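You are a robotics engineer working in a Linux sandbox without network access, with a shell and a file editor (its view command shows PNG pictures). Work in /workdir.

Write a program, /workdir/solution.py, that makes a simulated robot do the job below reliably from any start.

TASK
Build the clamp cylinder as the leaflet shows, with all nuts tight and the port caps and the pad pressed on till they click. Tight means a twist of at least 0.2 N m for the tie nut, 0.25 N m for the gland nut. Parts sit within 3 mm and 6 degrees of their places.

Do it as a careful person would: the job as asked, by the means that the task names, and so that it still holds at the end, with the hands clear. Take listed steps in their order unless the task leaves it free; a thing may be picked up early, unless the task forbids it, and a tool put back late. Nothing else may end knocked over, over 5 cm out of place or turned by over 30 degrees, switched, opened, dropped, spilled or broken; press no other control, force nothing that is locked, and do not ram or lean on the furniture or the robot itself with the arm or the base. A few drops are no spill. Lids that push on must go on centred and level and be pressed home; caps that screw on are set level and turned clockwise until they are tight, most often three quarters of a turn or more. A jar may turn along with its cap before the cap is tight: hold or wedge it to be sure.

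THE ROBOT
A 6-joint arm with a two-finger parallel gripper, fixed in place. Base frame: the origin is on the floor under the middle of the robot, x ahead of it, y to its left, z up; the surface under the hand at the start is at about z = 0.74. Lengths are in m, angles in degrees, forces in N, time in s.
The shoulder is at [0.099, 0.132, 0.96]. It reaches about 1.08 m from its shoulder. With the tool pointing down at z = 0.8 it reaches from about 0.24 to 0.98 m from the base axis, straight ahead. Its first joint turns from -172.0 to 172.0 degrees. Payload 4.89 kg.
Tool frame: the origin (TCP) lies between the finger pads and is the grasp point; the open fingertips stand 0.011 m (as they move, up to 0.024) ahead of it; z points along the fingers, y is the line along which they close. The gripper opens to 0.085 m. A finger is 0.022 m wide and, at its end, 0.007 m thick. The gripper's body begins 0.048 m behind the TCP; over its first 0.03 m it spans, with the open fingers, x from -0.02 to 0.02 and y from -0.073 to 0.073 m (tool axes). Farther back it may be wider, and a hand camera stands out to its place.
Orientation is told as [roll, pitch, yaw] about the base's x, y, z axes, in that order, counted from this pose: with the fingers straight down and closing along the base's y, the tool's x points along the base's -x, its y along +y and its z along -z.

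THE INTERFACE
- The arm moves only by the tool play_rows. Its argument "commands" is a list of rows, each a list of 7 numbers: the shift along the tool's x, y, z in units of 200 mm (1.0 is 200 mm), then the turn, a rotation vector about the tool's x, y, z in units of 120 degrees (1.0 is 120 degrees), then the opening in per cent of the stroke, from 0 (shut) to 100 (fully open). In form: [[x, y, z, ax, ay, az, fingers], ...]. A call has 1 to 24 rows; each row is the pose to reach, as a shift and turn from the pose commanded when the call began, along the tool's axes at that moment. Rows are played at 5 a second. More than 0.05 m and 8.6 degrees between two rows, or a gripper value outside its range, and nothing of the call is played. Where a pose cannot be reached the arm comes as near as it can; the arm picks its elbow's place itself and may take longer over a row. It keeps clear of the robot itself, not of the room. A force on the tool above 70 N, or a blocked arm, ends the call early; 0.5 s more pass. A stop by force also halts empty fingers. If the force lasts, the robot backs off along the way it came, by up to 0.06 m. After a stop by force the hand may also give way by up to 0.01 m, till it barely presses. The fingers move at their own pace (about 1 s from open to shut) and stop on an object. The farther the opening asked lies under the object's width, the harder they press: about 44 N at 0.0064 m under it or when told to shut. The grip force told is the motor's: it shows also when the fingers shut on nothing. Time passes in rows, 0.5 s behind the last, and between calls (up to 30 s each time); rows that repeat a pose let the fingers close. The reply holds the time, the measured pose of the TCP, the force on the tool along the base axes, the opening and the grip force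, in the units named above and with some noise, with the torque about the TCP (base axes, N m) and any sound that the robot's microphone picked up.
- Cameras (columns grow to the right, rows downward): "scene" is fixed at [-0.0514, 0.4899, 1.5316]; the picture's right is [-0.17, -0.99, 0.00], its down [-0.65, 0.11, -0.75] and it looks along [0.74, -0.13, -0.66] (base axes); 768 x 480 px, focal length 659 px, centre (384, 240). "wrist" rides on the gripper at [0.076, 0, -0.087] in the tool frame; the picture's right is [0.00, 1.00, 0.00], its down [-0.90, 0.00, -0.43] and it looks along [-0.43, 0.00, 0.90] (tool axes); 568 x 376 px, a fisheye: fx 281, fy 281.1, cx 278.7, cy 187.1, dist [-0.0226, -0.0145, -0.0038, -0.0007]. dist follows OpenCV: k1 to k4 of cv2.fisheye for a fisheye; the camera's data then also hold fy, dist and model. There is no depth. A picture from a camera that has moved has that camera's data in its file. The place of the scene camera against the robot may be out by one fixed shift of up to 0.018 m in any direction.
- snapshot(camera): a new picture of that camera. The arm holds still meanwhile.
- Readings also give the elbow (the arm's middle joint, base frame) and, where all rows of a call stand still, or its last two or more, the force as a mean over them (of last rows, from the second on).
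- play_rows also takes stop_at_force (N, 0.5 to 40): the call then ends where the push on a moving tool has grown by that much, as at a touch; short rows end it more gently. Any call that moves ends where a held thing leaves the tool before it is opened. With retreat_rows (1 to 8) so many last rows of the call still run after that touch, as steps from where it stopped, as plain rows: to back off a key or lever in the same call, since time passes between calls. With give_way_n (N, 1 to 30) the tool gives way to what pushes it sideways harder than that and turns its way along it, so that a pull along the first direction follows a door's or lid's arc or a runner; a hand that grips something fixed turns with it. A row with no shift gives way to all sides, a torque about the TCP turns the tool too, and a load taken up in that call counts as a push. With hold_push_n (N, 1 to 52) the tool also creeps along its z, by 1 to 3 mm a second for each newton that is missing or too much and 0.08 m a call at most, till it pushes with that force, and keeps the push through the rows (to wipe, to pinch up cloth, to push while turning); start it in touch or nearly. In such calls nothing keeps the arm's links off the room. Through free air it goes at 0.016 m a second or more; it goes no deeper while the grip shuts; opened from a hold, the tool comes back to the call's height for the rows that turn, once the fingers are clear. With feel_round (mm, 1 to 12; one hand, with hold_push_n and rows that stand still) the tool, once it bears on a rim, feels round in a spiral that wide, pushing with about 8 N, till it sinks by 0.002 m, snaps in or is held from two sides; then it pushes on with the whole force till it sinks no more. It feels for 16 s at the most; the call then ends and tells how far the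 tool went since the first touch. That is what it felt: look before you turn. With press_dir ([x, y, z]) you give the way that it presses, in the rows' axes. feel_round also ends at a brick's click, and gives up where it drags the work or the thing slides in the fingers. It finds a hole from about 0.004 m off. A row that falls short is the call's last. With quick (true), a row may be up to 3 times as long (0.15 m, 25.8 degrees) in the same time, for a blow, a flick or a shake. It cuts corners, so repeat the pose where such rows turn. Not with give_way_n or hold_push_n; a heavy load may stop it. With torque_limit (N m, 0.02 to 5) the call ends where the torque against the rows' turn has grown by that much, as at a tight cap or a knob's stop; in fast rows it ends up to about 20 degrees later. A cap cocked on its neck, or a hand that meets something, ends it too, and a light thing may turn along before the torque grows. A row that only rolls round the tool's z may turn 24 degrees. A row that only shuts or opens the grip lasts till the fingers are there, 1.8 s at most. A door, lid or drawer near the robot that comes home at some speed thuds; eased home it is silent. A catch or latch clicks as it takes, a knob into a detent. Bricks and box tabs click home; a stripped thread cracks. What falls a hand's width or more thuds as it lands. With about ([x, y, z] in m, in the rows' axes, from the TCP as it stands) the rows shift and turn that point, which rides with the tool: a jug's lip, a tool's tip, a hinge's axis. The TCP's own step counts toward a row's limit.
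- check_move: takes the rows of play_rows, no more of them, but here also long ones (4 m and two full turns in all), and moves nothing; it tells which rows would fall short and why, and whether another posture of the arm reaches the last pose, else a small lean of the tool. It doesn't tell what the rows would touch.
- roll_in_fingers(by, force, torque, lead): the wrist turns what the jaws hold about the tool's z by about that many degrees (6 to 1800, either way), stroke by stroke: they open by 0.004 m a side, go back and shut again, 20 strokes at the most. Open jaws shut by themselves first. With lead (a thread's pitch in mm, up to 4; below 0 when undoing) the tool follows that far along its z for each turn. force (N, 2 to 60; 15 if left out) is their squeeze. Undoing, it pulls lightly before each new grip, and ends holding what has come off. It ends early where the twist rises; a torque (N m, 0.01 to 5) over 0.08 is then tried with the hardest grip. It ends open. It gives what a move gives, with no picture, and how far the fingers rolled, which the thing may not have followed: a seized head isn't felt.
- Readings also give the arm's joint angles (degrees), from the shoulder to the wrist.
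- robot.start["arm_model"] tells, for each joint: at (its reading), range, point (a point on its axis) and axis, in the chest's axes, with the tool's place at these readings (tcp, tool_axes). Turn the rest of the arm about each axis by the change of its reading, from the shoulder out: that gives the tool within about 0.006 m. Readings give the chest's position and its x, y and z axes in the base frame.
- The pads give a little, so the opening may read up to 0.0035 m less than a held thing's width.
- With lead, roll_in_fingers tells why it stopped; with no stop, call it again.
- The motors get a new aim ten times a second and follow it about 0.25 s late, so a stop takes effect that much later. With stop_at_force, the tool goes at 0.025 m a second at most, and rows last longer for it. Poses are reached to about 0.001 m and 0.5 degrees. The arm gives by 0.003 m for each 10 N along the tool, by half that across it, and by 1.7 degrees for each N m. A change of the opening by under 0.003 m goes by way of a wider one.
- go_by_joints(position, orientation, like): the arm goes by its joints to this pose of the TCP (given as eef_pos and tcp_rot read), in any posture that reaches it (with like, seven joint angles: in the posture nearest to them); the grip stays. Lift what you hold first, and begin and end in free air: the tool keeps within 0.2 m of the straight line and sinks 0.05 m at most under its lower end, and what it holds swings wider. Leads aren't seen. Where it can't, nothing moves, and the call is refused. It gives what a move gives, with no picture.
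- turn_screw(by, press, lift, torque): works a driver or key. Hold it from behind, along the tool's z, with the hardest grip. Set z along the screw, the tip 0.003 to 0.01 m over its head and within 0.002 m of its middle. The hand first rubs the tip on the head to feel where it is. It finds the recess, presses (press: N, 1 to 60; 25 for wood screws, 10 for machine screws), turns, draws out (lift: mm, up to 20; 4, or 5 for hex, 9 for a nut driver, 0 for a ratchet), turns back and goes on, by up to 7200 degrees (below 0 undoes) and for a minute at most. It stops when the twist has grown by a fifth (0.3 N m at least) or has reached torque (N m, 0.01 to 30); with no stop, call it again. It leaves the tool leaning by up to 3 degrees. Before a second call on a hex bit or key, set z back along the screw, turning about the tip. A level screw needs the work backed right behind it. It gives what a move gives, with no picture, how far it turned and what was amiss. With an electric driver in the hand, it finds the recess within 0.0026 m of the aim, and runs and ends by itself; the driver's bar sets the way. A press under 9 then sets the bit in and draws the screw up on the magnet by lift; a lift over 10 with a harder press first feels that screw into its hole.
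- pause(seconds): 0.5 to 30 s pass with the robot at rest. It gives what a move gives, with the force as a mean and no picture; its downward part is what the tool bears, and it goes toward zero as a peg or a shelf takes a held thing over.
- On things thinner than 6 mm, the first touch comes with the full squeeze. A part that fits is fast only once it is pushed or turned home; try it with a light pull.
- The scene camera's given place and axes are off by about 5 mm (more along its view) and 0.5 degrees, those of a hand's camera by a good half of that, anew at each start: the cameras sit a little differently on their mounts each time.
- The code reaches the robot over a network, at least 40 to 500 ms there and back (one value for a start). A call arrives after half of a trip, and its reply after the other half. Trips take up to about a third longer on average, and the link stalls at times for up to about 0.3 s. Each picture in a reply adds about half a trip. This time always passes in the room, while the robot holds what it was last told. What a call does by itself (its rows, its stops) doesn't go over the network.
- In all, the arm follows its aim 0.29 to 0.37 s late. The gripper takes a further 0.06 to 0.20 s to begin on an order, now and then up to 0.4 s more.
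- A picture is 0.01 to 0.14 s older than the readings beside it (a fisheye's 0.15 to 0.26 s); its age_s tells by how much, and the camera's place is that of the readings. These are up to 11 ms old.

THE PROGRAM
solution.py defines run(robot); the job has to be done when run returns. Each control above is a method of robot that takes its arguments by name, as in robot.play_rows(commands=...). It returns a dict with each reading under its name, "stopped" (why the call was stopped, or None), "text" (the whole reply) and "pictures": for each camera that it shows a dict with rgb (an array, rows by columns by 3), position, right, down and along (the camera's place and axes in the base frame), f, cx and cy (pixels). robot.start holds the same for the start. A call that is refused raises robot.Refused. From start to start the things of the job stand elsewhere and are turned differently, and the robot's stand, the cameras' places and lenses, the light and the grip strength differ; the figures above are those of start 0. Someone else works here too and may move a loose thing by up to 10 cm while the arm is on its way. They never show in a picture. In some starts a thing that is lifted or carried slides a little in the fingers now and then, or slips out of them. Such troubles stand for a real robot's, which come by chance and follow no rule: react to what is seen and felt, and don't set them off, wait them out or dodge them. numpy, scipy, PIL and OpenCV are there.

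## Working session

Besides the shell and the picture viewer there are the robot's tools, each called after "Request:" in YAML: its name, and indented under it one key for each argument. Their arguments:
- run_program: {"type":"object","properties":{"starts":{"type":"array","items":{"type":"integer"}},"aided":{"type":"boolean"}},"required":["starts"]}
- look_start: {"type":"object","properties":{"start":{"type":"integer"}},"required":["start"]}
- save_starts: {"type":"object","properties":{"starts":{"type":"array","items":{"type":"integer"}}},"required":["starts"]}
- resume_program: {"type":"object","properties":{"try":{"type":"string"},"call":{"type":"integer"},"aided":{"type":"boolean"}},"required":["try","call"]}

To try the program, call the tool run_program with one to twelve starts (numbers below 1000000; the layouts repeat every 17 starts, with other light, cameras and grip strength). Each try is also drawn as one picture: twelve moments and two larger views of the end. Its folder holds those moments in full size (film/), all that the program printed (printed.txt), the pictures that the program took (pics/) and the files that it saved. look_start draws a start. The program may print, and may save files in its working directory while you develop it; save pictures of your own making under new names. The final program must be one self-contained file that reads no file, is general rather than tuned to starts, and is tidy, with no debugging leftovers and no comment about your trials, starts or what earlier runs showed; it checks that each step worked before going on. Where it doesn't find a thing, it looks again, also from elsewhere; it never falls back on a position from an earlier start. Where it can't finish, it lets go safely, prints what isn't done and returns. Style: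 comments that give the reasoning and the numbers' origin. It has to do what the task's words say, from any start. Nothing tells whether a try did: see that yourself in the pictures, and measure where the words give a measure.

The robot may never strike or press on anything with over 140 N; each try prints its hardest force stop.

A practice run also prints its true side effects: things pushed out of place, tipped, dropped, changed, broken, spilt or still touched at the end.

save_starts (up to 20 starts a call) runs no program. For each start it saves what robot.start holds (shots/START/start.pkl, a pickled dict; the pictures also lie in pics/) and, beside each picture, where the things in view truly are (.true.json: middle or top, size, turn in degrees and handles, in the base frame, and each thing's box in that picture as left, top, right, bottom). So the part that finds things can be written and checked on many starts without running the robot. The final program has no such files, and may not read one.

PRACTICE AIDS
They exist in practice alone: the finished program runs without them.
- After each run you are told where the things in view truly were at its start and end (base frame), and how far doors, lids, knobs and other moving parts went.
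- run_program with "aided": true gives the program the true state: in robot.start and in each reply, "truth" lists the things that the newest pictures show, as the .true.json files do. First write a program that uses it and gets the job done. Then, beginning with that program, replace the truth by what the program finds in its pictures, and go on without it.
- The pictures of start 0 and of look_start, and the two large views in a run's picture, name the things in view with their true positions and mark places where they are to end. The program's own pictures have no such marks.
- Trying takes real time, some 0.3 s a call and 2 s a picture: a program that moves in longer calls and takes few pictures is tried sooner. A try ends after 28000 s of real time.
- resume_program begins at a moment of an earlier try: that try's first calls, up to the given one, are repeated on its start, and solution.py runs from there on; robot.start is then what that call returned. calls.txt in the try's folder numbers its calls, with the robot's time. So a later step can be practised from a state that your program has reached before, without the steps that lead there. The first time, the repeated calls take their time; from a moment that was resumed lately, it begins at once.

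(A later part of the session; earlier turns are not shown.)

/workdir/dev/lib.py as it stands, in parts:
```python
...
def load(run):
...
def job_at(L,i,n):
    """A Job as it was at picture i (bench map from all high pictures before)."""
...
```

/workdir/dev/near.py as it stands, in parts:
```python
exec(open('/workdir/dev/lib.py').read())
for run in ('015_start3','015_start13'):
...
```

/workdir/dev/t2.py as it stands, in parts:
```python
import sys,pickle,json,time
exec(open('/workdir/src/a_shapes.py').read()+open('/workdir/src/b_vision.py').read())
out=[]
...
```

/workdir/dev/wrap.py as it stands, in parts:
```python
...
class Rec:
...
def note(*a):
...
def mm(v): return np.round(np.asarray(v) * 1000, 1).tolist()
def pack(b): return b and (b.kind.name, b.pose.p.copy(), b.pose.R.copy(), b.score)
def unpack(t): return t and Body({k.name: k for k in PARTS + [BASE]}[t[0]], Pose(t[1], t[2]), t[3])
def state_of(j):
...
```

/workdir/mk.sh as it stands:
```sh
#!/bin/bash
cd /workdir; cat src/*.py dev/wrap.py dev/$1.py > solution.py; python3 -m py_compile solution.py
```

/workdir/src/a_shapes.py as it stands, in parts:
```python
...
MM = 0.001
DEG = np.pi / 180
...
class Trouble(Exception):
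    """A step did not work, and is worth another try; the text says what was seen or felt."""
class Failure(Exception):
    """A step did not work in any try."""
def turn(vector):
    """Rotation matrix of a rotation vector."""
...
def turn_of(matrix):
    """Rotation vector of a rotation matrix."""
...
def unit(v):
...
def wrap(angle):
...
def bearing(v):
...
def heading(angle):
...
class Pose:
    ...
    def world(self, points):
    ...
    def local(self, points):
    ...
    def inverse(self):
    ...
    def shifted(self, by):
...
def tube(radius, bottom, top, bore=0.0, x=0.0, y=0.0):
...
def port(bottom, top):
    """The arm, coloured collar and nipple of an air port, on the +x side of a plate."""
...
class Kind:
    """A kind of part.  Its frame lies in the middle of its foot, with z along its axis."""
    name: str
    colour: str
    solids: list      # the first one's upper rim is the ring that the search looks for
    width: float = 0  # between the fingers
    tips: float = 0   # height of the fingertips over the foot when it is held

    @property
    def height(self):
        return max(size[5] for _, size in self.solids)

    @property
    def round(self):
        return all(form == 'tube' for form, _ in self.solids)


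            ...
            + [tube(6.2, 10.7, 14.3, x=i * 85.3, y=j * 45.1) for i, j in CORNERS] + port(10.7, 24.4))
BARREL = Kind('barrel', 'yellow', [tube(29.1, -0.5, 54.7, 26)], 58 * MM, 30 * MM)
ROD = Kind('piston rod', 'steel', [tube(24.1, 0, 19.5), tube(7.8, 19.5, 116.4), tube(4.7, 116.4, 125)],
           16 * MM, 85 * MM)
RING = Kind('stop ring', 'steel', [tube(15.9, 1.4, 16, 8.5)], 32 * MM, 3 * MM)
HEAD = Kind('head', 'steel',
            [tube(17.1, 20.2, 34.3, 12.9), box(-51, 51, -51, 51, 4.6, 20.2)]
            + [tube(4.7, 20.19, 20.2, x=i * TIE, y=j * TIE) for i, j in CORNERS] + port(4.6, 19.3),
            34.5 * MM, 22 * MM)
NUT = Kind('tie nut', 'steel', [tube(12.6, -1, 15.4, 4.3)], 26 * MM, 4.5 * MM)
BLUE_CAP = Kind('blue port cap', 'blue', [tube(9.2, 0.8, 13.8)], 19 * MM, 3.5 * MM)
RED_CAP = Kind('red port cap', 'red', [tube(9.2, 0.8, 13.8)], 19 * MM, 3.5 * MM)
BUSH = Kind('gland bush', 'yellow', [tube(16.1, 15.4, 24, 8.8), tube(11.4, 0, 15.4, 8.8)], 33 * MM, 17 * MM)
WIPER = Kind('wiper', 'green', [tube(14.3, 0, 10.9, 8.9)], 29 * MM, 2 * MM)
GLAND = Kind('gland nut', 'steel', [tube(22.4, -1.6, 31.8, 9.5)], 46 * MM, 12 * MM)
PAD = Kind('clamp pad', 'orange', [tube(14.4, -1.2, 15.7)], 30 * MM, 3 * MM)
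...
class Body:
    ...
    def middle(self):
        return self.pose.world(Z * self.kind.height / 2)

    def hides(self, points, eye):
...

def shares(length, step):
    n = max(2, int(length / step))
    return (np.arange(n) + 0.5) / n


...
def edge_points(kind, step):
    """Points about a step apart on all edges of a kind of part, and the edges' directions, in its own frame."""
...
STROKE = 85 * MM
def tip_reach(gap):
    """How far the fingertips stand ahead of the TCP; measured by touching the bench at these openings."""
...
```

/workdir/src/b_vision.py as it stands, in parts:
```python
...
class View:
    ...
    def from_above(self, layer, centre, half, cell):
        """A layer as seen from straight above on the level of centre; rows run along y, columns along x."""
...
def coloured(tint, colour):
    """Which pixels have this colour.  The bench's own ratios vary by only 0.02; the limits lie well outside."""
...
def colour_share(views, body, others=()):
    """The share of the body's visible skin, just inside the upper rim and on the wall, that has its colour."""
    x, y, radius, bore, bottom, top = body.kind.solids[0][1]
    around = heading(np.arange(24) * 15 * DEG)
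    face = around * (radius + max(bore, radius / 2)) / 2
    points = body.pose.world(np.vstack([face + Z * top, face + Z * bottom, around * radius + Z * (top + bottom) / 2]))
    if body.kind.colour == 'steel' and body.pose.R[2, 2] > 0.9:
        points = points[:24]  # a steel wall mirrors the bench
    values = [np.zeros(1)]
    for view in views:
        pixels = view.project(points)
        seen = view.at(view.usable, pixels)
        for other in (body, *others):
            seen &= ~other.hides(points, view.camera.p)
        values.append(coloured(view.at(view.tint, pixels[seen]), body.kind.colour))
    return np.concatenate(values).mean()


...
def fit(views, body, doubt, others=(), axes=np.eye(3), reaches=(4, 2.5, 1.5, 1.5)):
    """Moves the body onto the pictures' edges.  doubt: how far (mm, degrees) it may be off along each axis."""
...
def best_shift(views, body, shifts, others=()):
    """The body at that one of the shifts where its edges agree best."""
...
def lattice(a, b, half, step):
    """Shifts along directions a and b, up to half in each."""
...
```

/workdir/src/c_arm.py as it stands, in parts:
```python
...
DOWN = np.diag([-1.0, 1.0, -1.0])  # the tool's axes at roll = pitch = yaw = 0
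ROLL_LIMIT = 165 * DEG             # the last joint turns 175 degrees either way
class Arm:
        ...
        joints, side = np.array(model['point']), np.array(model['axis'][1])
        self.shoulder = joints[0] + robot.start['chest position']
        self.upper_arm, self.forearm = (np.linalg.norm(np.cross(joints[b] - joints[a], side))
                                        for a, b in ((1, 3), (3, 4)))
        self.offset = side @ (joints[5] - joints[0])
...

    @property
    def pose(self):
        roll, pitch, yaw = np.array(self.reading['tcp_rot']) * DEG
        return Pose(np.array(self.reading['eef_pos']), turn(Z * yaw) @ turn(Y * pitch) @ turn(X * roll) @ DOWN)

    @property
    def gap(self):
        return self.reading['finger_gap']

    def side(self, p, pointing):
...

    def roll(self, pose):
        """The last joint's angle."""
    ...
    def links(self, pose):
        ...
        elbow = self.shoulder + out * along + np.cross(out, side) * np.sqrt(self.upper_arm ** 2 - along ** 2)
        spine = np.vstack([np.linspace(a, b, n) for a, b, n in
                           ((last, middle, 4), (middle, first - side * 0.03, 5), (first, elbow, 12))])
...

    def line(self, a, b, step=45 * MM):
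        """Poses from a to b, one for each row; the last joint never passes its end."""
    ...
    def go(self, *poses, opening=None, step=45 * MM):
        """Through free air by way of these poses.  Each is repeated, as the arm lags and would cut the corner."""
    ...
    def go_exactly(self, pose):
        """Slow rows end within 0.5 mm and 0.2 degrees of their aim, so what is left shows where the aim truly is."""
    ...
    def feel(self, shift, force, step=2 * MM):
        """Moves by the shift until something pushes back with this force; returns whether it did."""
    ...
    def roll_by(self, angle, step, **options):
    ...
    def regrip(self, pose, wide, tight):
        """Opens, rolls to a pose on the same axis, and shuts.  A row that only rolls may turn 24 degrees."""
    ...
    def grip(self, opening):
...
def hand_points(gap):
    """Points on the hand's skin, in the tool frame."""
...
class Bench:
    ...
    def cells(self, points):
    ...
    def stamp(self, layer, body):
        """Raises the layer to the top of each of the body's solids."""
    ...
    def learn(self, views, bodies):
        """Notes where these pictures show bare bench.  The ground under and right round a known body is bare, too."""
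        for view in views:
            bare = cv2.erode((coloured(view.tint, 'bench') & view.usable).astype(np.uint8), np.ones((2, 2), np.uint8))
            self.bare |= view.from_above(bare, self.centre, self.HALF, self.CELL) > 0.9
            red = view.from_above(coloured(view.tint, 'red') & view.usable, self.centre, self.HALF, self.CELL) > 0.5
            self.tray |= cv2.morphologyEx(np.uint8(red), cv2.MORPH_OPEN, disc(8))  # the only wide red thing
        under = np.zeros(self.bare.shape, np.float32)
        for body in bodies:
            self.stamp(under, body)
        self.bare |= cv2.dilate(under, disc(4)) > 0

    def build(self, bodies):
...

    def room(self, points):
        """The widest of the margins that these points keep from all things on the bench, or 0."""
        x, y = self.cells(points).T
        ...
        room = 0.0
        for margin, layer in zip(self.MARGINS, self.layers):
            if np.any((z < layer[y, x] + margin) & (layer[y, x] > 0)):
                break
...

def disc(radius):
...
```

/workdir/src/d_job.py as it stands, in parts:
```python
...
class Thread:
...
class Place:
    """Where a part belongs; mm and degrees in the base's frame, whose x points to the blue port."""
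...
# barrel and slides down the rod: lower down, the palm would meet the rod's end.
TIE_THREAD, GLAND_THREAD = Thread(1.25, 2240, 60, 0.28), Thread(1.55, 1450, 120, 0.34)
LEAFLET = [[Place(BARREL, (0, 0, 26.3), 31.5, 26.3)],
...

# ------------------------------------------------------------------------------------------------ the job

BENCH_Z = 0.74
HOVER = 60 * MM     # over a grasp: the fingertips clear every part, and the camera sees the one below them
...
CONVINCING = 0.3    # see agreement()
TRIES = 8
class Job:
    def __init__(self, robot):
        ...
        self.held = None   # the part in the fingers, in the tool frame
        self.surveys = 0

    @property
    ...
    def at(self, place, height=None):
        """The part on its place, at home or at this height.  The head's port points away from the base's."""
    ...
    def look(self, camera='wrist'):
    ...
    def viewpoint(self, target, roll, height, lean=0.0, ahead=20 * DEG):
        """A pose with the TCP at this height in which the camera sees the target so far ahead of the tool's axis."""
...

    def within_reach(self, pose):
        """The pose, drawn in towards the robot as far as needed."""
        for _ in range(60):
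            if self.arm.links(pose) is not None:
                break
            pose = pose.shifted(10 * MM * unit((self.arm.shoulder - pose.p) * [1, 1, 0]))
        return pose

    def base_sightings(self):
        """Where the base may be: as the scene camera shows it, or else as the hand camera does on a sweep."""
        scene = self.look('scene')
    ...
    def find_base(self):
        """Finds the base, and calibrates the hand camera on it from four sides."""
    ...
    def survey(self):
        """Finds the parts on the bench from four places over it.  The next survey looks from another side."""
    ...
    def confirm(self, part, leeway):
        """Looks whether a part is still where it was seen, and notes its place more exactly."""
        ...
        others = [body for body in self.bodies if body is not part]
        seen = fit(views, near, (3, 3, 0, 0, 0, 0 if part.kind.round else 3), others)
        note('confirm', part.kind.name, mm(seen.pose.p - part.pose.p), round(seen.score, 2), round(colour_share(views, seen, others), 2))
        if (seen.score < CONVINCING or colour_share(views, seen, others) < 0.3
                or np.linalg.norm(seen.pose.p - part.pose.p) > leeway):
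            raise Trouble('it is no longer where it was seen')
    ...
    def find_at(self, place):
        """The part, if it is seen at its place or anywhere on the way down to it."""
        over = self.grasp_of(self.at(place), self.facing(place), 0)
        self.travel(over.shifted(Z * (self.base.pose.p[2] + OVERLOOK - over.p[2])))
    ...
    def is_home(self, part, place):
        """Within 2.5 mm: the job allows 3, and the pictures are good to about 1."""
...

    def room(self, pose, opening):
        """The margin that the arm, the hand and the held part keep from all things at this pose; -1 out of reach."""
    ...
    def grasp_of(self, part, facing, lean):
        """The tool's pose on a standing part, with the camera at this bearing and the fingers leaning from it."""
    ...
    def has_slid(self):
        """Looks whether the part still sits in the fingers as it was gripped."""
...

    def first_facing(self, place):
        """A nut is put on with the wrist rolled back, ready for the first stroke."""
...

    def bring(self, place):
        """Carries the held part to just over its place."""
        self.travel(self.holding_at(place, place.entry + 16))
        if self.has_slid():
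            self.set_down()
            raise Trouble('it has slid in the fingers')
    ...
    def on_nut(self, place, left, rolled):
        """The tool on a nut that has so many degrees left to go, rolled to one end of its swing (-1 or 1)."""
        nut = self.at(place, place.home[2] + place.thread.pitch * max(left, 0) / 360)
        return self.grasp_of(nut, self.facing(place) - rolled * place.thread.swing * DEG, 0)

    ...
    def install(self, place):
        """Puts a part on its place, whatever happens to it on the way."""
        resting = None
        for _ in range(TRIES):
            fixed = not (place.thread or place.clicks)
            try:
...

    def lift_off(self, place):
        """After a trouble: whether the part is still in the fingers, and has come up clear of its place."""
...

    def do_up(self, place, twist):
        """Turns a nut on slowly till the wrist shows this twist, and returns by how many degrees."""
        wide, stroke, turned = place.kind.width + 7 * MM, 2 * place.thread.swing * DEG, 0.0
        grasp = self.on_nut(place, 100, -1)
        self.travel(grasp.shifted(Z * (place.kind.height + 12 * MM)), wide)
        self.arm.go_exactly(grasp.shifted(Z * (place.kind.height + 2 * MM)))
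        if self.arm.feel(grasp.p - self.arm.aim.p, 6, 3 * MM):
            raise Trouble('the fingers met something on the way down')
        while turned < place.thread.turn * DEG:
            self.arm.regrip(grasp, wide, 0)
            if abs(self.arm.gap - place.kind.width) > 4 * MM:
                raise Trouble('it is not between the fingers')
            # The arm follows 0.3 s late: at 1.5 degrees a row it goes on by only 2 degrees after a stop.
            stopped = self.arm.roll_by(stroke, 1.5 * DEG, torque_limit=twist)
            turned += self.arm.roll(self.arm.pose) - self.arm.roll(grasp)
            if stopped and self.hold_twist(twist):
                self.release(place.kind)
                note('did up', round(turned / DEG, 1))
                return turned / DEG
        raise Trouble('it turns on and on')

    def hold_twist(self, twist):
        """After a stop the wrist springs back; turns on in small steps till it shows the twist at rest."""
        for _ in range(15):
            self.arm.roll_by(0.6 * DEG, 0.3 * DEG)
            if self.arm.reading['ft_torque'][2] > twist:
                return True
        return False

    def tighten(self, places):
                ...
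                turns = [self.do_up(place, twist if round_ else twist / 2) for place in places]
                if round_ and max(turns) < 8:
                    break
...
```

View /workdir/v/a.png

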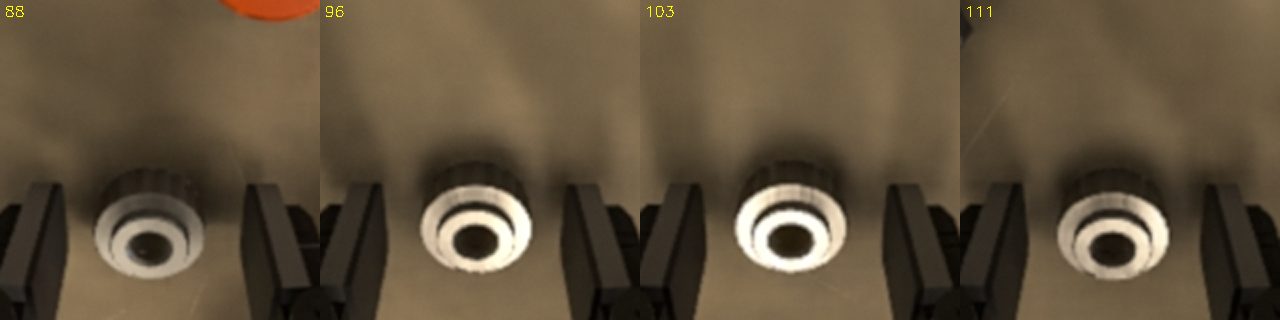

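```bash
cd /workdir && mkdir -p bak && cp -r src bak/src_015 && python3 - <<'EOF'
import re
def sub(path, old, new, count=1):
    s=open(path).read(); assert s.count(old)>=1, (path, old); open(path,'w').write(s.replace(old,new) if count==0 else s.replace(old,new,count))
A,B,C,D='src/a_shapes.py','src/b_vision.py','src/c_arm.py','src/d_job.py'
sub(A,'''    tips: float = 0   # height of the fingertips over the foot when it is held
''','''    tips: float = 0   # height of the fingertips over the foot when it is held upright
    rests: tuple = (0, 90, 180)  # tilts in degrees at which it can come to rest
''')
sub(A,'''    @property
    def round(self):''','''    @property
    def waist(self):
        """Height of the point that the fingers go for; on the piston rod it is kept near the heavy piston."""
        return min(self.height / 2, 50 * MM)

    @property
    def round(self):''')
sub(A,'''        return self.pose.world(Z * self.kind.height / 2)
''','''        return self.pose.world(Z * self.kind.waist)

    @property
    def tilt(self):
        return np.arccos(self.pose.R[2, 2].clip(-1, 1))

    @property
    def standing(self):
        return self.tilt < 20 * DEG

    @property
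    def lying(self):
        return np.sin(self.tilt) > 0.5

    @property
    def ground(self):
        """The point under its middle on the level of its lowest edge."""
        edges = [max(z, 0) * np.cos(self.tilt) - s[2] * np.sin(self.tilt)
                 for form, s in self.kind.solids if form == 'tube' for z in s[4:6]]
        return np.r_[self.middle[:2], self.pose.p[2] + min(0, *edges)]
''')
sub(A,'''def shares(length, step):''','''def resting(kind, ground, tilt=0.0, yaw=0.0):
    """A part that rests on this point, tilted towards this bearing."""
    part = Body(kind, Pose(np.zeros(3), turn(Z * yaw) @ turn(Y * tilt)))
    return Body(kind, part.pose.shifted(ground - part.ground))


def shares(length, step):''')
sub(A,"58 * MM, 30 * MM)","58 * MM, 30 * MM, (0, 90))")
sub(A,"16 * MM, 85 * MM)","16 * MM, 85 * MM, (0, 100))")
sub(A,"32 * MM, 3 * MM)","32 * MM, 3 * MM, (0, 90))")
sub(A,"34.5 * MM, 22 * MM)","34.5 * MM, 22 * MM, (0,))")
sub(A,"[tube(12.6, -1, 15.4, 4.3)]","[tube(12.6, 4.5, 15.4, 4.3), tube(8.5, 0, 4.5, 4.3)]")
sub(A,"33 * MM, 17 * MM)","33 * MM, 17 * MM,\n            (0, 73, 90, 180))")
sub(A,"29 * MM, 2 * MM)","29 * MM, 3 * MM)")
sub(B,'''    if body.kind.colour == 'steel' and body.pose.R[2, 2] > 0.9:
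        points = points[:24]  # a steel wall mirrors the bench''','''    if body.kind.colour == 'steel' and not body.lying:
        points = points[:48]  # a steel wall mirrors the bench''')
sub(C,'''        spine = np.vstack(''','''        # Leaning back by 16 degrees, the upper arm would meet the robot's body.
        if np.cross(elbow - self.shoulder, Z) @ side > self.upper_arm * np.sin(12 * DEG):
            return None
        spine = np.vstack(''')
sub(C,'''        for body in bodies:
            self.stamp(under, body)
        self.bare |=''','''        for body in bodies:
            if not self.bare[tuple(self.cells(body.middle)[::-1])]:
                self.stamp(under, body)
        self.bare |=''')
sub(C,'''        """Notes where these pictures show bare bench.  The ground under and right round a known body is bare, too."""
        for view in views:
            bare = cv2.erode((coloured(view.tint, 'bench') & view.usable).astype(np.uint8), np.ones((2, 2), np.uint8))
            self.bare |= view.from_above(bare, self.centre, self.HALF, self.CELL) > 0.9
            red = view.from_above(coloured(view.tint, 'red') & view.usable, self.centre, self.HALF, self.CELL) > 0.5
            self.tray |= cv2.morphologyEx(np.uint8(red), cv2.MORPH_OPEN, disc(8))  # the only wide red thing
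''','''        """Notes where these pictures show bare bench.  The ground under and right round a known body is bare, too."""
        for view in views:
            bare = cv2.erode((coloured(view.tint, 'bench') & view.usable).astype(np.uint8), np.ones((2, 2), np.uint8))
            self.bare |= view.from_above(bare, self.centre, self.HALF, self.CELL) > 0.9
            red = view.from_above(coloured(view.tint, 'red') & view.usable, self.centre, self.HALF, self.CELL) > 0.5
            self.tray |= cv2.morphologyEx(np.uint8(red), cv2.MORPH_OPEN, disc(8))  # the only wide red thing
''')
s=open(D).read()
def block(start,end,new):
    global s
    i=s.index(start); j=s.index(end,i); s=s[:i]+new+s[j:]
s=s.replace('''# ------------------------------------------------------------------------------------------------ the job
''','''# ------------------------------------------------------------------------------------------------ grasps

@dataclass(frozen=True)
class Grasp:
    facing: float       # bearing of the hand camera from the fingers
    lean: float = 0.0   # of the hand towards that bearing
    shift: float = 0.0  # of the fingers towards that bearing, away from the part's middle
    right: float = 0.0  # lean that is taken back before the part is set down again, which turns it over

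    @property
    def axes(self):
        return turn(Z * (self.facing + np.pi)) @ DOWN @ turn(Y * -self.lean)

    def width(self, part):
        """Of the part between the fingers, which may take a lying one by its ends."""
        return part.kind.height if abs(self.axes[:, 1] @ part.pose.R[:, 2]) > 0.7 else part.kind.width

    def on(self, part):
        """The tool's pose on the part."""
        kind, ground = part.kind, part.ground
        # A leaning finger's lower corner (11 mm from its middle) has to stay over the ground, or the head's plate.
        least = (kind.tips if kind is HEAD else 3 * MM) + 11 * MM * abs(np.sin(self.lean))
        wanted = kind.tips if part.standing else part.middle[2] - ground[2] - 10 * MM
        # Leaning fingers reach past the middle, but so little that the part is the lower when it is turned over.
        past = min(0.75 * kind.waist, 11 * MM) * np.sin(self.lean)
        tips = ground + Z * max(least, wanted) + heading(self.facing) * (self.shift - past)
        return Pose(tips - self.axes[:, 2] * tip_reach(self.width(part)), self.axes)


ALL_ROUND = np.arange(0, 360, 15) * DEG
# The widest leans, a quarter turn apart: the camera on one side and its housing on the other clear the bench by 25 mm.
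FORWARD, BACKWARD = 43 * DEG, -47 * DEG


def ways_to_take(part):
    """Groups of grasps, the most useful first: those that right a fallen part, then those that only move it."""
    facings = ALL_ROUND
    if part.lying:
        top = bearing(part.pose.R[:, 2])
        yield [Grasp(top, FORWARD, right=part.tilt), Grasp(top + np.pi, BACKWARD, right=-part.tilt)]
        facings = top + np.add.outer([0, 90, 180, 270], [0, -12, 12]).ravel() * DEG
    elif not part.standing:
        yield [Grasp(facing, lean, right=np.sign(lean) * np.pi / 2)
               for facing, lean in product(facings, (FORWARD, BACKWARD))]
    for shifts, lean in product(([0], [-6 * MM, 6 * MM]), np.array([0, 12, 20, 27, 34, 41]) * DEG):
        yield [Grasp(*way) for way in product(facings, {lean, -lean}, shifts)]


# ------------------------------------------------------------------------------------------------ the job
''')
block('    def within_reach(','    def base_sightings','''    def within_reach(self, pose):
        """The pose, moved towards the middle of the arm's reach (0.55 m from the shoulder) as far as needed."""
        for _ in range(60):
            if self.arm.links(pose) is not None:
                break
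            out = (pose.p - self.arm.shoulder) * [1, 1, 0]
            pose = pose.shifted(10 * MM * unit(out) * np.sign(0.55 - np.linalg.norm(out)))
        return pose

''')
s=s.replace("(3, 3, 0, 0, 0, 0 if part.kind.round else 3), others)","(3, 3, 0, 0, 0, 5), others)")
s=s.replace("np.linalg.norm(seen.pose.p - part.pose.p) > leeway","np.linalg.norm(seen.middle - part.middle) > leeway")
s=s.replace("over = self.grasp_of(self.at(place), self.facing(place), 0)","over = Grasp(self.facing(place)).on(self.at(place))")
block('    def room(self, pose, opening)','    def first_facing','''    def room(self, pose, opening, held=None, aloft=False):
        """The margin that the arm, the hand and a held part keep from all things at this pose; -1 out of reach."""
        links = self.arm.links(pose)
        if links is None:
            return -1
        points = [links, pose.world(hand_points(round(opening, 3)))]
        if held:
            points.append((pose @ held.pose).world(edge_points(held.kind, 5 * MM)[0]))
        return self.bench.room(np.vstack(points), aloft)

    def travel(self, goal, opening=None):
        """Up, across on the lowest level that is clear, and down to the goal."""
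        start = self.arm.aim
        if np.linalg.norm((goal.p - start.p)[:2]) < 5 * MM and np.linalg.norm(turn_of(start.R.T @ goal.R)) < 5 * DEG:
            return self.arm.go(goal, opening=opening)
        width = self.arm.gap if opening is None else opening
        self.bench.build(self.bodies)
        for level in np.arange(max(start.p[2], goal.p[2]), max(start.p[2], goal.p[2], BENCH_Z + 0.35) + MM, 10 * MM):
            a, b = (self.within_reach(pose.shifted(Z * (level - pose.p[2]))) for pose in (start, goal))
            if all(self.room(pose, width, self.held, True) >= 12 * MM for pose in self.arm.line(a, b, 15 * MM)):
                break
        if np.linalg.norm(a.p - start.p) > MM:
            self.arm.go(a)
        self.arm.go(*[b] * int(np.linalg.norm(b.p - goal.p) > MM), goal, opening=opening)

    def facing(self, place):
        """The bearing of the camera at this place that keeps the wrist nearest to the middle of its range."""
        facings = bearing(self.base.pose.R[:, 0]) + np.array(place.facings) * DEG
        return min(facings, key=lambda facing: abs(self.arm.roll(Grasp(facing).on(self.at(place)))))

    def room_for(self, grasp, part, spare):
        """The margin of this grasp with the fingers so much wider than the part; -1 out of reach."""
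        pose, opening = grasp.on(part), grasp.width(part) + spare
        if opening > STROKE or self.arm.links(pose.shifted(Z * HOVER)) is None:
            return -1
        return self.room(pose, opening)

    def plan_grasp(self, part, place):
        """The most useful grasp that there is room for, with the widest margins and the least roll, and its opening."""
        self.bench.build([body for body in self.bodies if body is not part])
        for grasps in ways_to_take(part):
            options = []
            for grasp, spare in product(grasps, (16 * MM, 8 * MM)):
                room, pose = self.room_for(grasp, part, spare), grasp.on(part)
                merit = min(room / MM, 12.5) + spare / MM / 4 - 1.5 * abs(self.arm.roll(pose))
                if not part.kind.round and not grasp.lean:
                    # The head goes on in one way only, and hangs level if the fingers close in line with its port.
                    if abs(self.arm.roll(self.at(place).pose @ part.pose.inverse() @ pose)) > ROLL_LIMIT - 15 * DEG:
                        continue
                    merit += 4 * abs(pose.R[:, 1] @ part.pose.R[:, 0])
                if room > 0:
                    options.append((merit, grasp, grasp.width(part) + spare))
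            if options:
                return max(options, key=lambda option: option[0])[1:]
        raise Trouble('there is no room for the fingers')

    def close_on(self, part, grasp):
        """From over the part: feels down round it, makes sure that it is between the fingers, and grips it."""
        pose = grasp.on(part)
        self.arm.go_exactly(pose.shifted(Z * (self.arm.aim.p[2] - pose.p[2] - 8 * MM)))
        if self.arm.feel(pose.p - self.arm.aim.p, 5, 4.5 * MM):
            raise Trouble('the fingers met something on the way down')
        self.confirm(part, 3.5 * MM)
        self.arm.grip(0)
        # The pads give, so the gap may read up to 3.5 mm under the part's width.
        if not -4.5 * MM < self.arm.gap - grasp.width(part) < 2.5 * MM:
            raise Trouble(f'the fingers shut to {self.arm.gap / MM:.0f} mm')
        self.arm.bite = self.arm.gap
        # The fingers centre what they grip, and square up what lies askew.
        askew = wrap(4 * (grasp.facing - bearing(part.pose.R[:, 2]))) / 4 if part.lying else 0
        self.held = Body(part.kind, self.arm.pose.inverse() @ part.pose.turned(Z * askew, part.middle))
        self.held.pose = self.held.pose.shifted(-Y * self.held.middle[1])

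    def take(self, place):
        """Picks up a part for this place, upright and from straight above; it may have to be moved or righted first."""
        for _ in range(2 * TRIES):
            parts = [body for body in self.loose if body.kind is place.kind]
            try:
                if not parts:
                    raise Trouble('it is not to be seen on the bench')
                part = min(parts, key=lambda body: body.tilt + np.linalg.norm(body.pose.p - self.arm.shoulder))
                grasp, opening = self.plan_grasp(part, place)
                note('grasp', part.kind.name, round(part.tilt / DEG), [round(a / DEG) for a in (grasp.facing, grasp.lean, grasp.right)], grasp.shift)
                self.travel(grasp.on(part).shifted(Z * HOVER), opening)
                self.confirm(part, 7 * MM)
                self.close_on(part, grasp)
                self.loose.remove(part)
                if part.standing and grasp == Grasp(grasp.facing):
                    return
                self.set_down(grasp.lean - grasp.right)
            except Trouble as trouble:
                print(f'{place.kind.name}: {trouble}; looking again')
                note('TROUBLE', trouble)
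                self.release(place.kind)
                self.survey()
        raise Failure(f'the {place.kind.name} could not be picked up')

    def free_spot(self, lean):
        """The tool's pose, at this lean, on the nearest spot where the held part can be taken well again."""
        kind, now = self.held.kind, self.carried
        self.bench.build(self.bodies)
        spots = np.r_[now.middle[:2], self.base.pose.p[2]] + lattice(X, Y, 0.42, 15 * MM)
        ring = np.vstack([heading(ALL_ROUND) * r * (kind.width / 2 + 22 * MM) for r in (0.3, 0.65, 1)])
        facings = sorted(bearing(self.arm.aim.R[:, 0]) + wrap(2 * ALL_ROUND[:12]), key=lambda facing: -heading(facing) @ self.arm.aim.R[:, 0])
        for spot in sorted(spots, key=lambda spot: np.linalg.norm(spot - now.middle)):
            if self.bench.room(spot + ring) < 12 * MM:
                continue
            for facing in facings:
                goal = Pose(spot, Grasp(facing, lean).axes)
                goal = goal.shifted(spot - Body(kind, goal @ self.held.pose).ground)
                part = Body(kind, goal @ self.held.pose)
                if (self.arm.links(goal.shifted(Z * HOVER)) is not None
                        and self.room(goal, self.arm.gap + 10 * MM, self.held) >= 7 * MM
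                        and any(self.room_for(grasp, part, 16 * MM) >= 7 * MM for grasp in next(ways_to_take(part)))):
                    return goal
        raise Trouble('there is no free spot to set it down')

    def set_down(self, lean=0.0):
        self.travel(self.free_spot(lean).shifted(Z * 20 * MM))
        self.arm.feel(-Z * 26 * MM, 4, 2 * MM)
        part = self.carried
        tilt = min(np.array(part.kind.rests) * DEG, key=lambda tilt: abs(tilt - part.tilt))
        yaw = bearing(part.pose.R[:, 2 if part.lying else 0])
        self.loose.append(resting(part.kind, np.r_[part.middle[:2], self.base.pose.p[2]], tilt, yaw))
        self.release(part.kind)

    def release(self, kind):
        """Opens the fingers round a part of this kind, and lifts them off it."""
        self.held = None
        if self.arm.opening < kind.width + 5 * MM:
            self.arm.grip(kind.width + 10 * MM)
        if self.arm.aim.p[2] < BENCH_Z + 0.25:
            self.arm.go(self.within_reach(self.arm.aim.shifted(Z * (kind.height - kind.tips + 20 * MM))))

    def sits_well(self, bumped):
        """Looks how the part sits in the fingers.  In free air it can only have slid down them, which is allowed for
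        while they still hold 4.5 mm of it.  A bump may have pushed it across, and that looks the same to the camera."""
        views, axes, part = [self.look()], self.arm.pose.R, self.carried
        near = best_shift(views, part, np.arange(-6, 20)[:, None] * MM * axes[:, 2], self.bodies)
        seen = fit(views, near, (0.5, 1, 4, 0, 0, 3), self.bodies, axes)
        slid = (seen.pose.p - part.pose.p) @ axes[:, 2]
        note('in hand', mm((seen.pose.p - part.pose.p) @ axes), round(seen.score, 2))
        most = 2 * MM if bumped else part.kind.height - part.kind.tips - 4.5 * MM
        if seen.score < 0.8 * CONVINCING or not -2 * MM < slid < most:
            return False
        if abs(slid) < 1.5 * MM:  # within the fit's own scatter
            seen.pose = seen.pose.shifted(-slid * axes[:, 2])
        self.held = Body(part.kind, self.arm.pose.inverse() @ seen.pose)
        return True

''')
s=s.replace('''    def bring(self, place):''','''    def bring(self, place, bumped):''').replace("        if self.has_slid():\n","        if not self.sits_well(bumped):\n")
s=s.replace("return self.grasp_of(nut, self.facing(place) - rolled * place.thread.swing * DEG, 0)","return Grasp(self.facing(place) - rolled * place.thread.swing * DEG).on(nut)")
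block("        resting = None\n        for _ in range(TRIES):\n            fixed","    def lift_off",'''        stuck = None
        for _ in range(2 * TRIES):
            fixed = not (place.thread or place.clicks)
            try:
                if stuck:
                    grasp = Grasp(self.first_facing(place))
                    self.travel(grasp.on(stuck).shifted(Z * HOVER), place.kind.width + 10 * MM)
                    self.close_on(stuck, grasp)
                else:
                    bumped = bool(self.held)
                    if not self.held:
                        self.take(place)
                    self.bring(place, bumped)
                (self.screw if place.thread else self.press if place.clicks else self.lower)(place)
                fixed = True
            except Trouble as trouble:
                print(f'{place.kind.name}: {trouble}')
                note('TROUBLE', trouble)
                stuck = None
                if self.lift_off(place):
                    continue
            self.release(place.kind)
            stuck = self.find_at(place)
            if fixed and stuck and (place.thread or self.is_home(stuck, place)):
                self.placed[place] = self.at(place)
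                return
            if not stuck:
                self.survey()
        raise Failure(f'the {place.kind.name} would not go on')

''')
block("    def do_up(","    def hold_twist",'''    def do_up(self, place, twist):
        """Turns a nut on slowly till the wrist shows this twist, and returns by how many degrees."""
        wide, swing_, turned = place.kind.width + 7 * MM, place.thread.swing * DEG, 0.0
        # The fingers slip round a nut till they lie on two of its flats.  Taking it again where they were let go
        # makes the angle the nut's own.
        rolled = self.let_go.get(place, -1)
        grasp = self.on_nut(place, 100, rolled)
        self.travel(grasp.shifted(Z * (place.kind.height + 12 * MM)), wide)
        self.arm.go_exactly(grasp.shifted(Z * (place.kind.height + 2 * MM)))
        if self.arm.feel(grasp.p - self.arm.aim.p, 6, 3 * MM):
            raise Trouble('the fingers met something on the way down')
        while turned < place.thread.turn * DEG:
            self.arm.regrip(grasp, wide, 0)
            if abs(self.arm.gap - place.kind.width) > 4 * MM:
                raise Trouble('it is not between the fingers')
            # The arm follows 0.3 s late: at 1.5 degrees a row it goes on by only 2 degrees after a stop.
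            tight = self.arm.roll_by((1 - rolled) * swing_, 1.5 * DEG, torque_limit=twist) and self.hold_twist(twist)
            stroke = self.arm.roll(self.arm.pose) - self.arm.roll(grasp)
            turned += stroke
            if tight:
                self.let_go[place] = np.clip(rolled + (stroke - 5 * DEG) / swing_, -1, 0.95)  # 5: the pads' give
                self.release(place.kind)
                note('did up', round(turned / DEG, 1))
                return turned / DEG
            rolled, grasp = -1, self.on_nut(place, 100, -1)
        raise Trouble('it turns on and on')

''')
s=s.replace("if round_ and max(turns) < 8:","if round_ and max(turns) < 18:")
s=s.replace("        self.surveys = 0\n","        self.let_go = {}   # the end of the last stroke on each nut, see on_nut()\n        self.surveys = 0\n")
s=s.replace("Thread(1.25, 2240, 60, 0.28), Thread(1.55, 1450, 120, 0.34)","Thread(1.25, 2240, 60, 0.30), Thread(1.55, 1450, 120, 0.37)")
open(D,'w').write(s)
sub(C,'''    def room(self, points):
        """The widest of the margins that these points keep from all things on the bench, or 0."""''','''    def room(self, points, aloft=False):
        """The widest of the margins that the points keep from all things, and if aloft from the bench itself, or 0."""''')
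sub(C,"& (layer[y, x] > 0)):","& (aloft | (layer[y, x] > 0))):")
EOF
grep -n "grasp_of\|has_slid" src/*.py dev/full.py; sed -n '/def learn/,/def build/p' src/c_arm.py
```

```text
    def learn(self, views, bodies):
        """Notes where these pictures show bare bench.  The ground under and right round a known body is bare, too."""
        for view in views:
            bare = cv2.erode((coloured(view.tint, 'bench') & view.usable).astype(np.uint8), np.ones((2, 2), np.uint8))
            self.bare |= view.from_above(bare, self.centre, self.HALF, self.CELL) > 0.9
            red = view.from_above(coloured(view.tint, 'red') & view.usable, self.centre, self.HALF, self.CELL) > 0.5
            self.tray |= cv2.morphologyEx(np.uint8(red), cv2.MORPH_OPEN, disc(8))  # the only wide red thing
        under = np.zeros(self.bare.shape, np.float32)
        for body in bodies:
            if not self.bare[tuple(self.cells(body.middle)[::-1])]:
                self.stamp(under, body)
        self.bare |= cv2.dilate(under, disc(4)) > 0

    def build(self, bodies):
```

```bash
cd /workdir && cat > dev/plan.py <<'EOF'
exec(open('/workdir/dev/lib.py').read())
rng=np.random.default_rng(int(sys.argv[1]))
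def hold(j,part,g):
    j.arm.aim=g.on(part); P=j.arm.aim; j.held=Body(part.kind,P.inverse()@part.pose)
    type(j.arm).pose=property(lambda s:s.aim); j.arm.reading=dict(j.arm.reading,finger_gap=g.width(part))
for run,n,i in [a.split(':') for a in sys.argv[2:]]:
    L=load(run); j=job_at(L,int(i),int(n)); loose0=list(j.loose); stats=Counter(); t0=time.time(); bad=[]
    for k in range(25):
        kind=[NUT,NUT,BLUE_CAP,BUSH,GLAND,PAD,RING][rng.integers(7)]
        j.loose=list(loose0); j.held=None; j.bench.build(j.bodies)
        while True:
            g=j.base.pose.world([rng.uniform(-.3,.3),rng.uniform(-.17,.15),0]); part=resting(kind,g,rng.choice(kind.rests)*DEG,rng.uniform(0,6.28))
            pts=part.pose.world(edge_points(kind,3*MM)[0]); x,y=j.bench.cells(pts).T
            er=cv2.erode(j.bench.layers[0],disc(1))
            if (er[y,x]==0).all() and np.hypot(*g[:2])<1.08: break
        start=(kind.name,mm(j.base.pose.local(g))[:2],round(part.tilt/DEG),round(float(np.hypot(*g[:2])),2)); steps=[]
        try:
            for s in range(6):
                j.loose=loose0+[part]; j.held=None
                gr,o=j.plan_grasp(part,None); steps.append((round(gr.lean/DEG),round(gr.right/DEG),round(gr.shift/MM)))
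                if part.standing and gr==Grasp(gr.facing): break
                j.loose=list(loose0); hold(j,part,gr); goal=j.free_spot(gr.lean-gr.right); part=Body(kind,goal@j.held.pose)
            stats[len(steps)]+=1
        except Trouble as e: stats['fail']+=1; bad.append((start,steps,str(e)[:20]))
    print(run,dict(stats),round(time.time()-t0),'s',*bad,sep='\n   ')
EOF
(python3 dev/plan.py 1 015_start4:4:60 015_start15:15:44 > v/p1.txt 2>&1 &  python3 dev/plan.py 2 015_start10:10:37 015_start6:6:34 > v/p2.txt 2>&1; wait); cat v/p1.txt v/p2.txt
```

```text
015_start4
   {3: 11, 4: 3, 1: 6, 2: 4, 'fail': 1}
   21
   s
   (('tie nut', [116.2, -3.1], 90, 0.74), [], 'there is no room for')
Traceback (most recent call last):
  File "/workdir/dev/plan.py", line 7, in <module>
    L=load(run); j=job_at(L,int(i),int(n)); loose0=list(j.loose); stats=Counter(); t0=time.time(); bad=[]
                   ~~~~~~^^^^^^^^^^^^^^^^^
  File "<string>", line 18, in job_at
  File "<string>", line 962, in __init__
  File "<string>", line 619, in __init__
  File "/workdir/dev/plan.py", line 5, in <lambda>
    type(j.arm).pose=property(lambda s:s.aim); j.arm.reading=dict(j.arm.reading,finger_gap=g.width(part))
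                                       ^^^^^
AttributeError: 'Arm' object has no attribute 'aim'
015_start10
   {1: 6, 3: 10, 2: 4, 4: 3, 'fail': 2}
   20
   s
   (('tie nut', [55.2, 75.1], 180, 0.75), [], 'there is no room for')
   (('clamp pad', [68.0, -78.7], 0, 0.9), [], 'there is no room for')
Traceback (most recent call last):
  File "/workdir/dev/plan.py", line 7, in <module>
    L=load(run); j=job_at(L,int(i),int(n)); loose0=list(j.loose); stats=Counter(); t0=time.time(); bad=[]
                   ~~~~~~^^^^^^^^^^^^^^^^^
  File "<string>", line 18, in job_at
  File "<string>", line 962, in __init__
  File "<string>", line 619, in __init__
  File "/workdir/dev/plan.py", line 5, in <lambda>
    type(j.arm).pose=property(lambda s:s.aim); j.arm.reading=dict(j.arm.reading,finger_gap=g.width(part))
                                       ^^^^^
AttributeError: 'Arm' object has no attribute 'aim'
```

```bash
cd /workdir && sed -i 's/type(j.arm).pose=property(lambda s:s.aim); j.arm.reading=dict(j.arm.reading,finger_gap=g.width(part))/j.arm.__class__=Arm2; j.arm.reading=dict(j.arm.reading,finger_gap=g.width(part))/; s/^def hold/class Arm2(Arm):\n    pose=property(lambda s:s.aim)\ndef hold/' dev/plan.py && cat > dev/flip.py <<'EOF'
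NAMES={'barrel':'cylinder barrel','head':'cylinder head','blue port cap':'port cap','red port cap':'port cap'}
class Dev(Job):
    def true_of(self,part):
        c=[t for t in self.robot.truth if t['name']==NAMES.get(part.kind.name,part.kind.name)]
        return min(c,key=lambda t:np.linalg.norm(t['centre']-part.middle)) if c else None
    def confirm(self,part,leeway):
        if part.standing:
            Job.confirm(self,part,leeway); note('true tilt',self.true_of(part)['tilt']); return
        self.look(); t=self.true_of(part)
        if t is None: note('not in view'); return
        d=(t['centre']-part.pose.world(Z*part.kind.height/2))*[1,1,0]
        note('truth',part.kind.name,mm(d),'tilt',t['tilt'],'believed',round(part.tilt/DEG),'yaw',t['yaw'],round(bearing(part.pose.R[:,2])/DEG),'z',t['centre'][2],t['size'])
        part.pose=part.pose.shifted(d)
    def photos(self,part,tag):
        note('PHOTOS',tag,part.kind.name,'from',self.robot.np)
        for roll,lean in ((-120,10),(-40,0),(40,15),(120,0)):
            pose=self.viewpoint(part.middle,roll*DEG,BENCH_Z+0.065+(0.06 if part.kind is ROD and part.standing else 0),lean*DEG,ahead=25*DEG)
            self.bench.build(self.bodies)
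            for _ in range(20):
                if self.room(pose,STROKE)>=12*MM: break
                pose=self.within_reach(pose.shifted(Z*0.01))
            self.travel(pose,STROKE); self.confirm(part,0.05)
    def tip(self,part,grasps):
        self.bench.build([b for b in self.bodies if b is not part])
        g=max(grasps,key=lambda g:min(self.room_for(g,part,16*MM)/MM,12.5)-abs(self.arm.roll(g.on(part))))
        note('TIP',part.kind.name,round(g.lean/DEG),self.room_for(g,part,16*MM))
        if self.room_for(g,part,16*MM)<=0: raise Trouble('no room to tip')
        self.travel(g.on(part).shifted(Z*HOVER),g.width(part)+16*MM); self.confirm(part,7*MM); self.close_on(part,g); self.loose.remove(part)
        self.set_down(g.lean-g.right); return self.loose[-1]
def run(robot):
    r=Rec(robot); j=Dev(r); r.job=j; n=int(os.getcwd().split('start')[-1])
    kinds={1:[NUT,RED_CAP,GLAND],2:[BUSH,PAD,WIPER],11:[BARREL,ROD,RING,BLUE_CAP],14:[WIPER,NUT,BUSH]}[n]
    j.find_base(); j.survey()
    for kind in kinds:
        try:
            part=min((b for b in j.loose if b.kind is kind),key=lambda b:np.linalg.norm(b.pose.p[:2]))
            if kind is ROD:
                old=Grasp.on; Grasp.on=lambda s,p:old(s,p).shifted(-Z*0.04*p.standing)
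                try: part=j.tip(part,[Grasp(f,l,right=np.sign(l)*100*DEG) for f in ALL_ROUND for l in (-57*DEG,)])
                finally: Grasp.on=old
            else: part=j.tip(part,[Grasp(f,l,right=np.sign(l)*90*DEG) for f in ALL_ROUND for l in (FORWARD,BACKWARD)])
            j.photos(part,'lying')
            if kind not in (ROD,BARREL):
                top=bearing(part.pose.R[:,2]); rests=kind.rests; object.__setattr__(kind,'rests',(0,90,180))
                part=j.tip(part,[Grasp(top+np.pi,FORWARD,right=np.pi-part.tilt),Grasp(top,BACKWARD,right=part.tilt-np.pi)])
                j.photos(part,'upside down')
            others=[b for b in j.loose if b.kind is kind and b is not part]
            for b in others: b.kind=Kind('x','steel',kind.solids)
            j.take(Place(kind,(0,0,0),0,0)); note('TAKEN',j.sits_well(False)); j.set_down(); print(kind.name,'ok',round(r.t))
            for b in others: b.kind=kind
        except (Trouble,Failure) as e:
            print(kind.name,'FAILED',e); note('FAILED',e); j.release(kind); j.survey()
EOF
sed -i "s/^def unpack(t): return t and Body({k.name: k for k in PARTS + \[BASE\]}\[t\[0\]\]/def unpack(t): return t and Body({k.name: k for k in PARTS + [BASE]}[t[0]]/" dev/wrap.py; sed -i "s/^KINDS=.*/KINDS={k.name:k for k in PARTS+[BASE]}; KINDS['x']=NUT/" dev/lib.py; ./mk.sh flip
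```

```text
(no output)
```

Request:
run_program:
  starts: [1,2,11,14]
  aided: true

```text
start 1: the program ran to its end; ended at 389 s after 170 calls; force stops 0; side effects: none; picture: runs/016_start1/film.png
truly, at the start (base frame, m): cylinder barrel middle [0.851, -0.284, 0.767], turned -126.0 degrees; piston rod middle [0.507, -0.327, 0.802], turned 164.0 degrees; stop ring middle [0.686, -0.497, 0.748], turned -68.0 degrees; cylinder head middle [0.661, -0.178, 0.757], turned -136.0 degrees; gland bush middle [0.429, -0.749, 0.752], turned -116.0 degrees; wiper middle [0.587, -0.572, 0.745], turned 163.0 degrees; tie nut middle [0.795, -0.335, 0.748], turned -31.0 degrees; tie nut middle [0.614, -0.277, 0.748], turned -28.0 degrees; tie nut middle [0.563, -0.629, 0.748], turned -46.0 degrees; tie nut middle [0.386, -0.826, 0.748], turned -4.0 degrees; port cap middle [0.743, -0.306, 0.747], turned -26.0 degrees; port cap middle [0.434, -0.38, 0.747], turned 115.0 degrees; gland nut middle [0.334, -0.359, 0.756], turned -113.0 degrees; clamp pad middle [0.362, -0.477, 0.748], turned 137.0 degrees; scrap tray middle [0.438, -0.622, 0.754], turned -135.0 degrees
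truly, at the end (base frame, m): piston rod middle [0.507, -0.327, 0.802], turned 164.0 degrees; stop ring middle [0.686, -0.497, 0.748], turned -68.0 degrees; cylinder head middle [0.661, -0.178, 0.757], turned -136.0 degrees; gland bush middle [0.429, -0.749, 0.752], turned -116.0 degrees; wiper middle [0.587, -0.572, 0.745], turned 163.0 degrees; tie nut middle [0.795, -0.335, 0.748], turned -31.0 degrees; tie nut middle [0.647, -0.327, 0.752], turned -59.0 degrees; tie nut middle [0.563, -0.629, 0.748], turned -46.0 degrees; tie nut middle [0.386, -0.826, 0.748], turned -4.0 degrees; port cap middle [0.743, -0.306, 0.747], turned -26.0 degrees; port cap middle [0.432, -0.379, 0.749], turned 164.0 degrees; gland nut middle [0.336, -0.356, 0.756], turned -99.0 degrees; clamp pad middle [0.362, -0.477, 0.748], turned 137.0 degrees; scrap tray middle [0.438, -0.622, 0.754], turned -135.0 degrees
tie nut FAILED no room to tip
red port cap FAILED no room to tip
gland nut ok 389

start 2: the program ran to its end; ended at 341 s after 160 calls; force stops 0; side effects: none; picture: runs/016_start2/film.png
truly, at the start (base frame, m): cylinder barrel middle [0.189, 0.563, 0.767], turned -66.0 degrees; piston rod middle [0.111, 0.829, 0.802], turned 172.0 degrees; stop ring middle [-0.03, 0.907, 0.748], turned 74.0 degrees; cylinder head middle [-0.026, 0.684, 0.757], turned 133.0 degrees; gland bush middle [0.481, 0.511, 0.752], turned -165.0 degrees; wiper middle [0.101, 0.764, 0.745], turned -137.0 degrees; tie nut middle [0.218, 0.824, 0.748], turned -48.0 degrees; tie nut middle [0.524, 0.637, 0.748], turned -155.0 degrees; tie nut middle [0.245, 0.486, 0.748], turned 83.0 degrees; tie nut middle [0.41, 0.412, 0.748], turned 174.0 degrees; port cap middle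 [0.165, 0.855, 0.747], turned -172.0 degrees; port cap middle [0.368, 0.536, 0.747], turned -41.0 degrees; gland nut middle [0.325, 0.617, 0.756], turned 1.0 degrees; clamp pad middle [0.466, 0.664, 0.748], turned 147.0 degrees
truly, at the end (base frame, m): cylinder barrel middle [0.189, 0.563, 0.767], turned -66.0 degrees; piston rod middle [0.111, 0.829, 0.802], turned 172.0 degrees; stop ring middle [-0.03, 0.907, 0.748], turned 74.0 degrees; cylinder head middle [-0.026, 0.684, 0.757], turned 133.0 degrees; gland bush middle [0.486, 0.508, 0.752], turned -150.0 degrees; wiper middle [0.1, 0.751, 0.755], turned -105.0 degrees; tie nut middle [0.218, 0.824, 0.748], turned -48.0 degrees; tie nut middle [0.524, 0.637, 0.748], turned -155.0 degrees; tie nut middle [0.245, 0.486, 0.748], turned 83.0 degrees; tie nut middle [0.41, 0.412, 0.748], turned 174.0 degrees; port cap middle [0.165, 0.855, 0.747], turned -172.0 degrees; port cap middle [0.368, 0.536, 0.747], turned -41.0 degrees; gland nut middle [0.325, 0.617, 0.756], turned 1.0 degrees; clamp pad middle [0.466, 0.664, 0.748], turned 147.0 degrees; leaflet middle [0.25, 0.984, 0.873], turned 0.0 degrees
gland bush: it is no longer where it was seen; looking again
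gland bush ok 241
clamp pad FAILED it is no longer where it was seen
wiper FAILED no room to tip

start 11: the program ran to its end; ended at 390 s after 173 calls; force stops 0; side effects: none; picture: runs/016_start11/film.png
truly, at the start (base frame, m): cylinder barrel middle [0.16, 0.579, 0.767], turned -135.0 degrees; piston rod middle [-0.039, 0.8, 0.802], turned 136.0 degrees; stop ring middle [0.176, 0.783, 0.748], turned -60.0 degrees; cylinder head middle [0.029, 0.575, 0.757], turned -1.0 degrees; gland bush middle [0.306, 0.499, 0.752], turned -172.0 degrees; wiper middle [0.359, 0.575, 0.745], turned -44.0 degrees; tie nut middle [0.491, 0.398, 0.748], turned -5.0 degrees; tie nut middle [0.338, 0.438, 0.748], turned -131.0 degrees; tie nut middle [0.16, 0.689, 0.748], turned -68.0 degrees; tie nut middle [0.512, 0.587, 0.748], turned 133.0 degrees; port cap middle [0.024, 0.744, 0.747], turned 90.0 degrees; port cap middle [0.368, 0.771, 0.747], turned -111.0 degrees; gland nut middle [0.434, 0.53, 0.756], turned 111.0 degrees; clamp pad middle [0.578, 0.591, 0.748], turned -82.0 degrees
truly, at the end (base frame, m): cylinder barrel middle [0.172, 0.566, 0.767], turned -134.0 degrees; piston rod middle [-0.039, 0.799, 0.802], turned 136.0 degrees; stop ring middle [0.227, 0.772, 0.748], turned 9.0 degrees; cylinder head middle [0.029, 0.575, 0.757], turned -1.0 degrees; gland bush middle [0.306, 0.499, 0.752], turned -172.0 degrees; wiper middle [0.359, 0.575, 0.745], turned -44.0 degrees; tie nut middle [0.491, 0.398, 0.748], turned -5.0 degrees; tie nut middle [0.338, 0.438, 0.748], turned -131.0 degrees; tie nut middle [0.16, 0.689, 0.748], turned -68.0 degrees; tie nut middle [0.512, 0.587, 0.748], turned 133.0 degrees; port cap middle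 [0.024, 0.741, 0.749], turned -149.0 degrees; port cap middle [0.368, 0.771, 0.747], turned -111.0 degrees; gland nut middle [0.434, 0.53, 0.756], turned 111.0 degrees; clamp pad middle [0.578, 0.591, 0.748], turned -82.0 degrees; leaflet middle [0.3, 0.934, 0.873], turned 0.0 degrees
barrel ok 160
piston rod ok 265
stop ring FAILED it slipped out of the fingers
blue port cap FAILED no room to tip

start 14: the program ran to its end; ended at 463 s after 219 calls; force stops 0; side effects: none; picture: runs/016_start14/film.png
truly, at the start (base frame, m): cylinder barrel middle [0.256, 0.65, 0.767], turned -135.0 degrees; piston rod middle [0.419, 0.786, 0.802], turned 58.0 degrees; stop ring middle [0.51, 0.773, 0.748], turned -87.0 degrees; cylinder head middle [0.141, 0.506, 0.757], turned -21.0 degrees; gland bush middle [0.606, 0.573, 0.752], turned 13.0 degrees; wiper middle [0.649, 0.489, 0.745], turned 24.0 degrees; tie nut middle [0.346, 0.439, 0.748], turned 85.0 degrees; tie nut middle [0.489, 0.437, 0.748], turned 155.0 degrees; tie nut middle [0.334, 0.542, 0.748], turned -86.0 degrees; tie nut middle [0.388, 0.505, 0.748], turned 80.0 degrees; port cap middle [0.308, 0.799, 0.747], turned -83.0 degrees; port cap middle [0.65, 0.791, 0.747], turned -165.0 degrees; gland nut middle [0.566, 0.417, 0.756], turned 109.0 degrees; clamp pad middle [0.831, 0.489, 0.748], turned -65.0 degrees
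truly, at the end (base frame, m): cylinder barrel middle [0.256, 0.65, 0.767], turned -135.0 degrees; piston rod middle [0.419, 0.786, 0.802], turned 58.0 degrees; stop ring middle [0.51, 0.773, 0.748], turned -87.0 degrees; cylinder head middle [0.141, 0.506, 0.757], turned -21.0 degrees; gland bush middle [0.604, 0.559, 0.755], turned -74.0 degrees; wiper middle [0.653, 0.49, 0.745], turned 15.0 degrees; tie nut middle [0.348, 0.435, 0.748], turned 113.0 degrees; tie nut middle [0.489, 0.437, 0.748], turned 155.0 degrees; tie nut middle [0.334, 0.542, 0.748], turned -86.0 degrees; tie nut middle [0.388, 0.505, 0.748], turned 80.0 degrees; port cap middle [0.308, 0.799, 0.747], turned -83.0 degrees; port cap middle [0.65, 0.791, 0.747], turned -165.0 degrees; gland nut middle [0.566, 0.417, 0.756], turned 109.0 degrees; clamp pad middle [0.831, 0.489, 0.748], turned -65.0 degrees; leaflet middle [0.45, 0.934, 0.873], turned 0.0 degrees
wiper ok 230
tie nut ok 395
gland bush FAILED no room to tip
```

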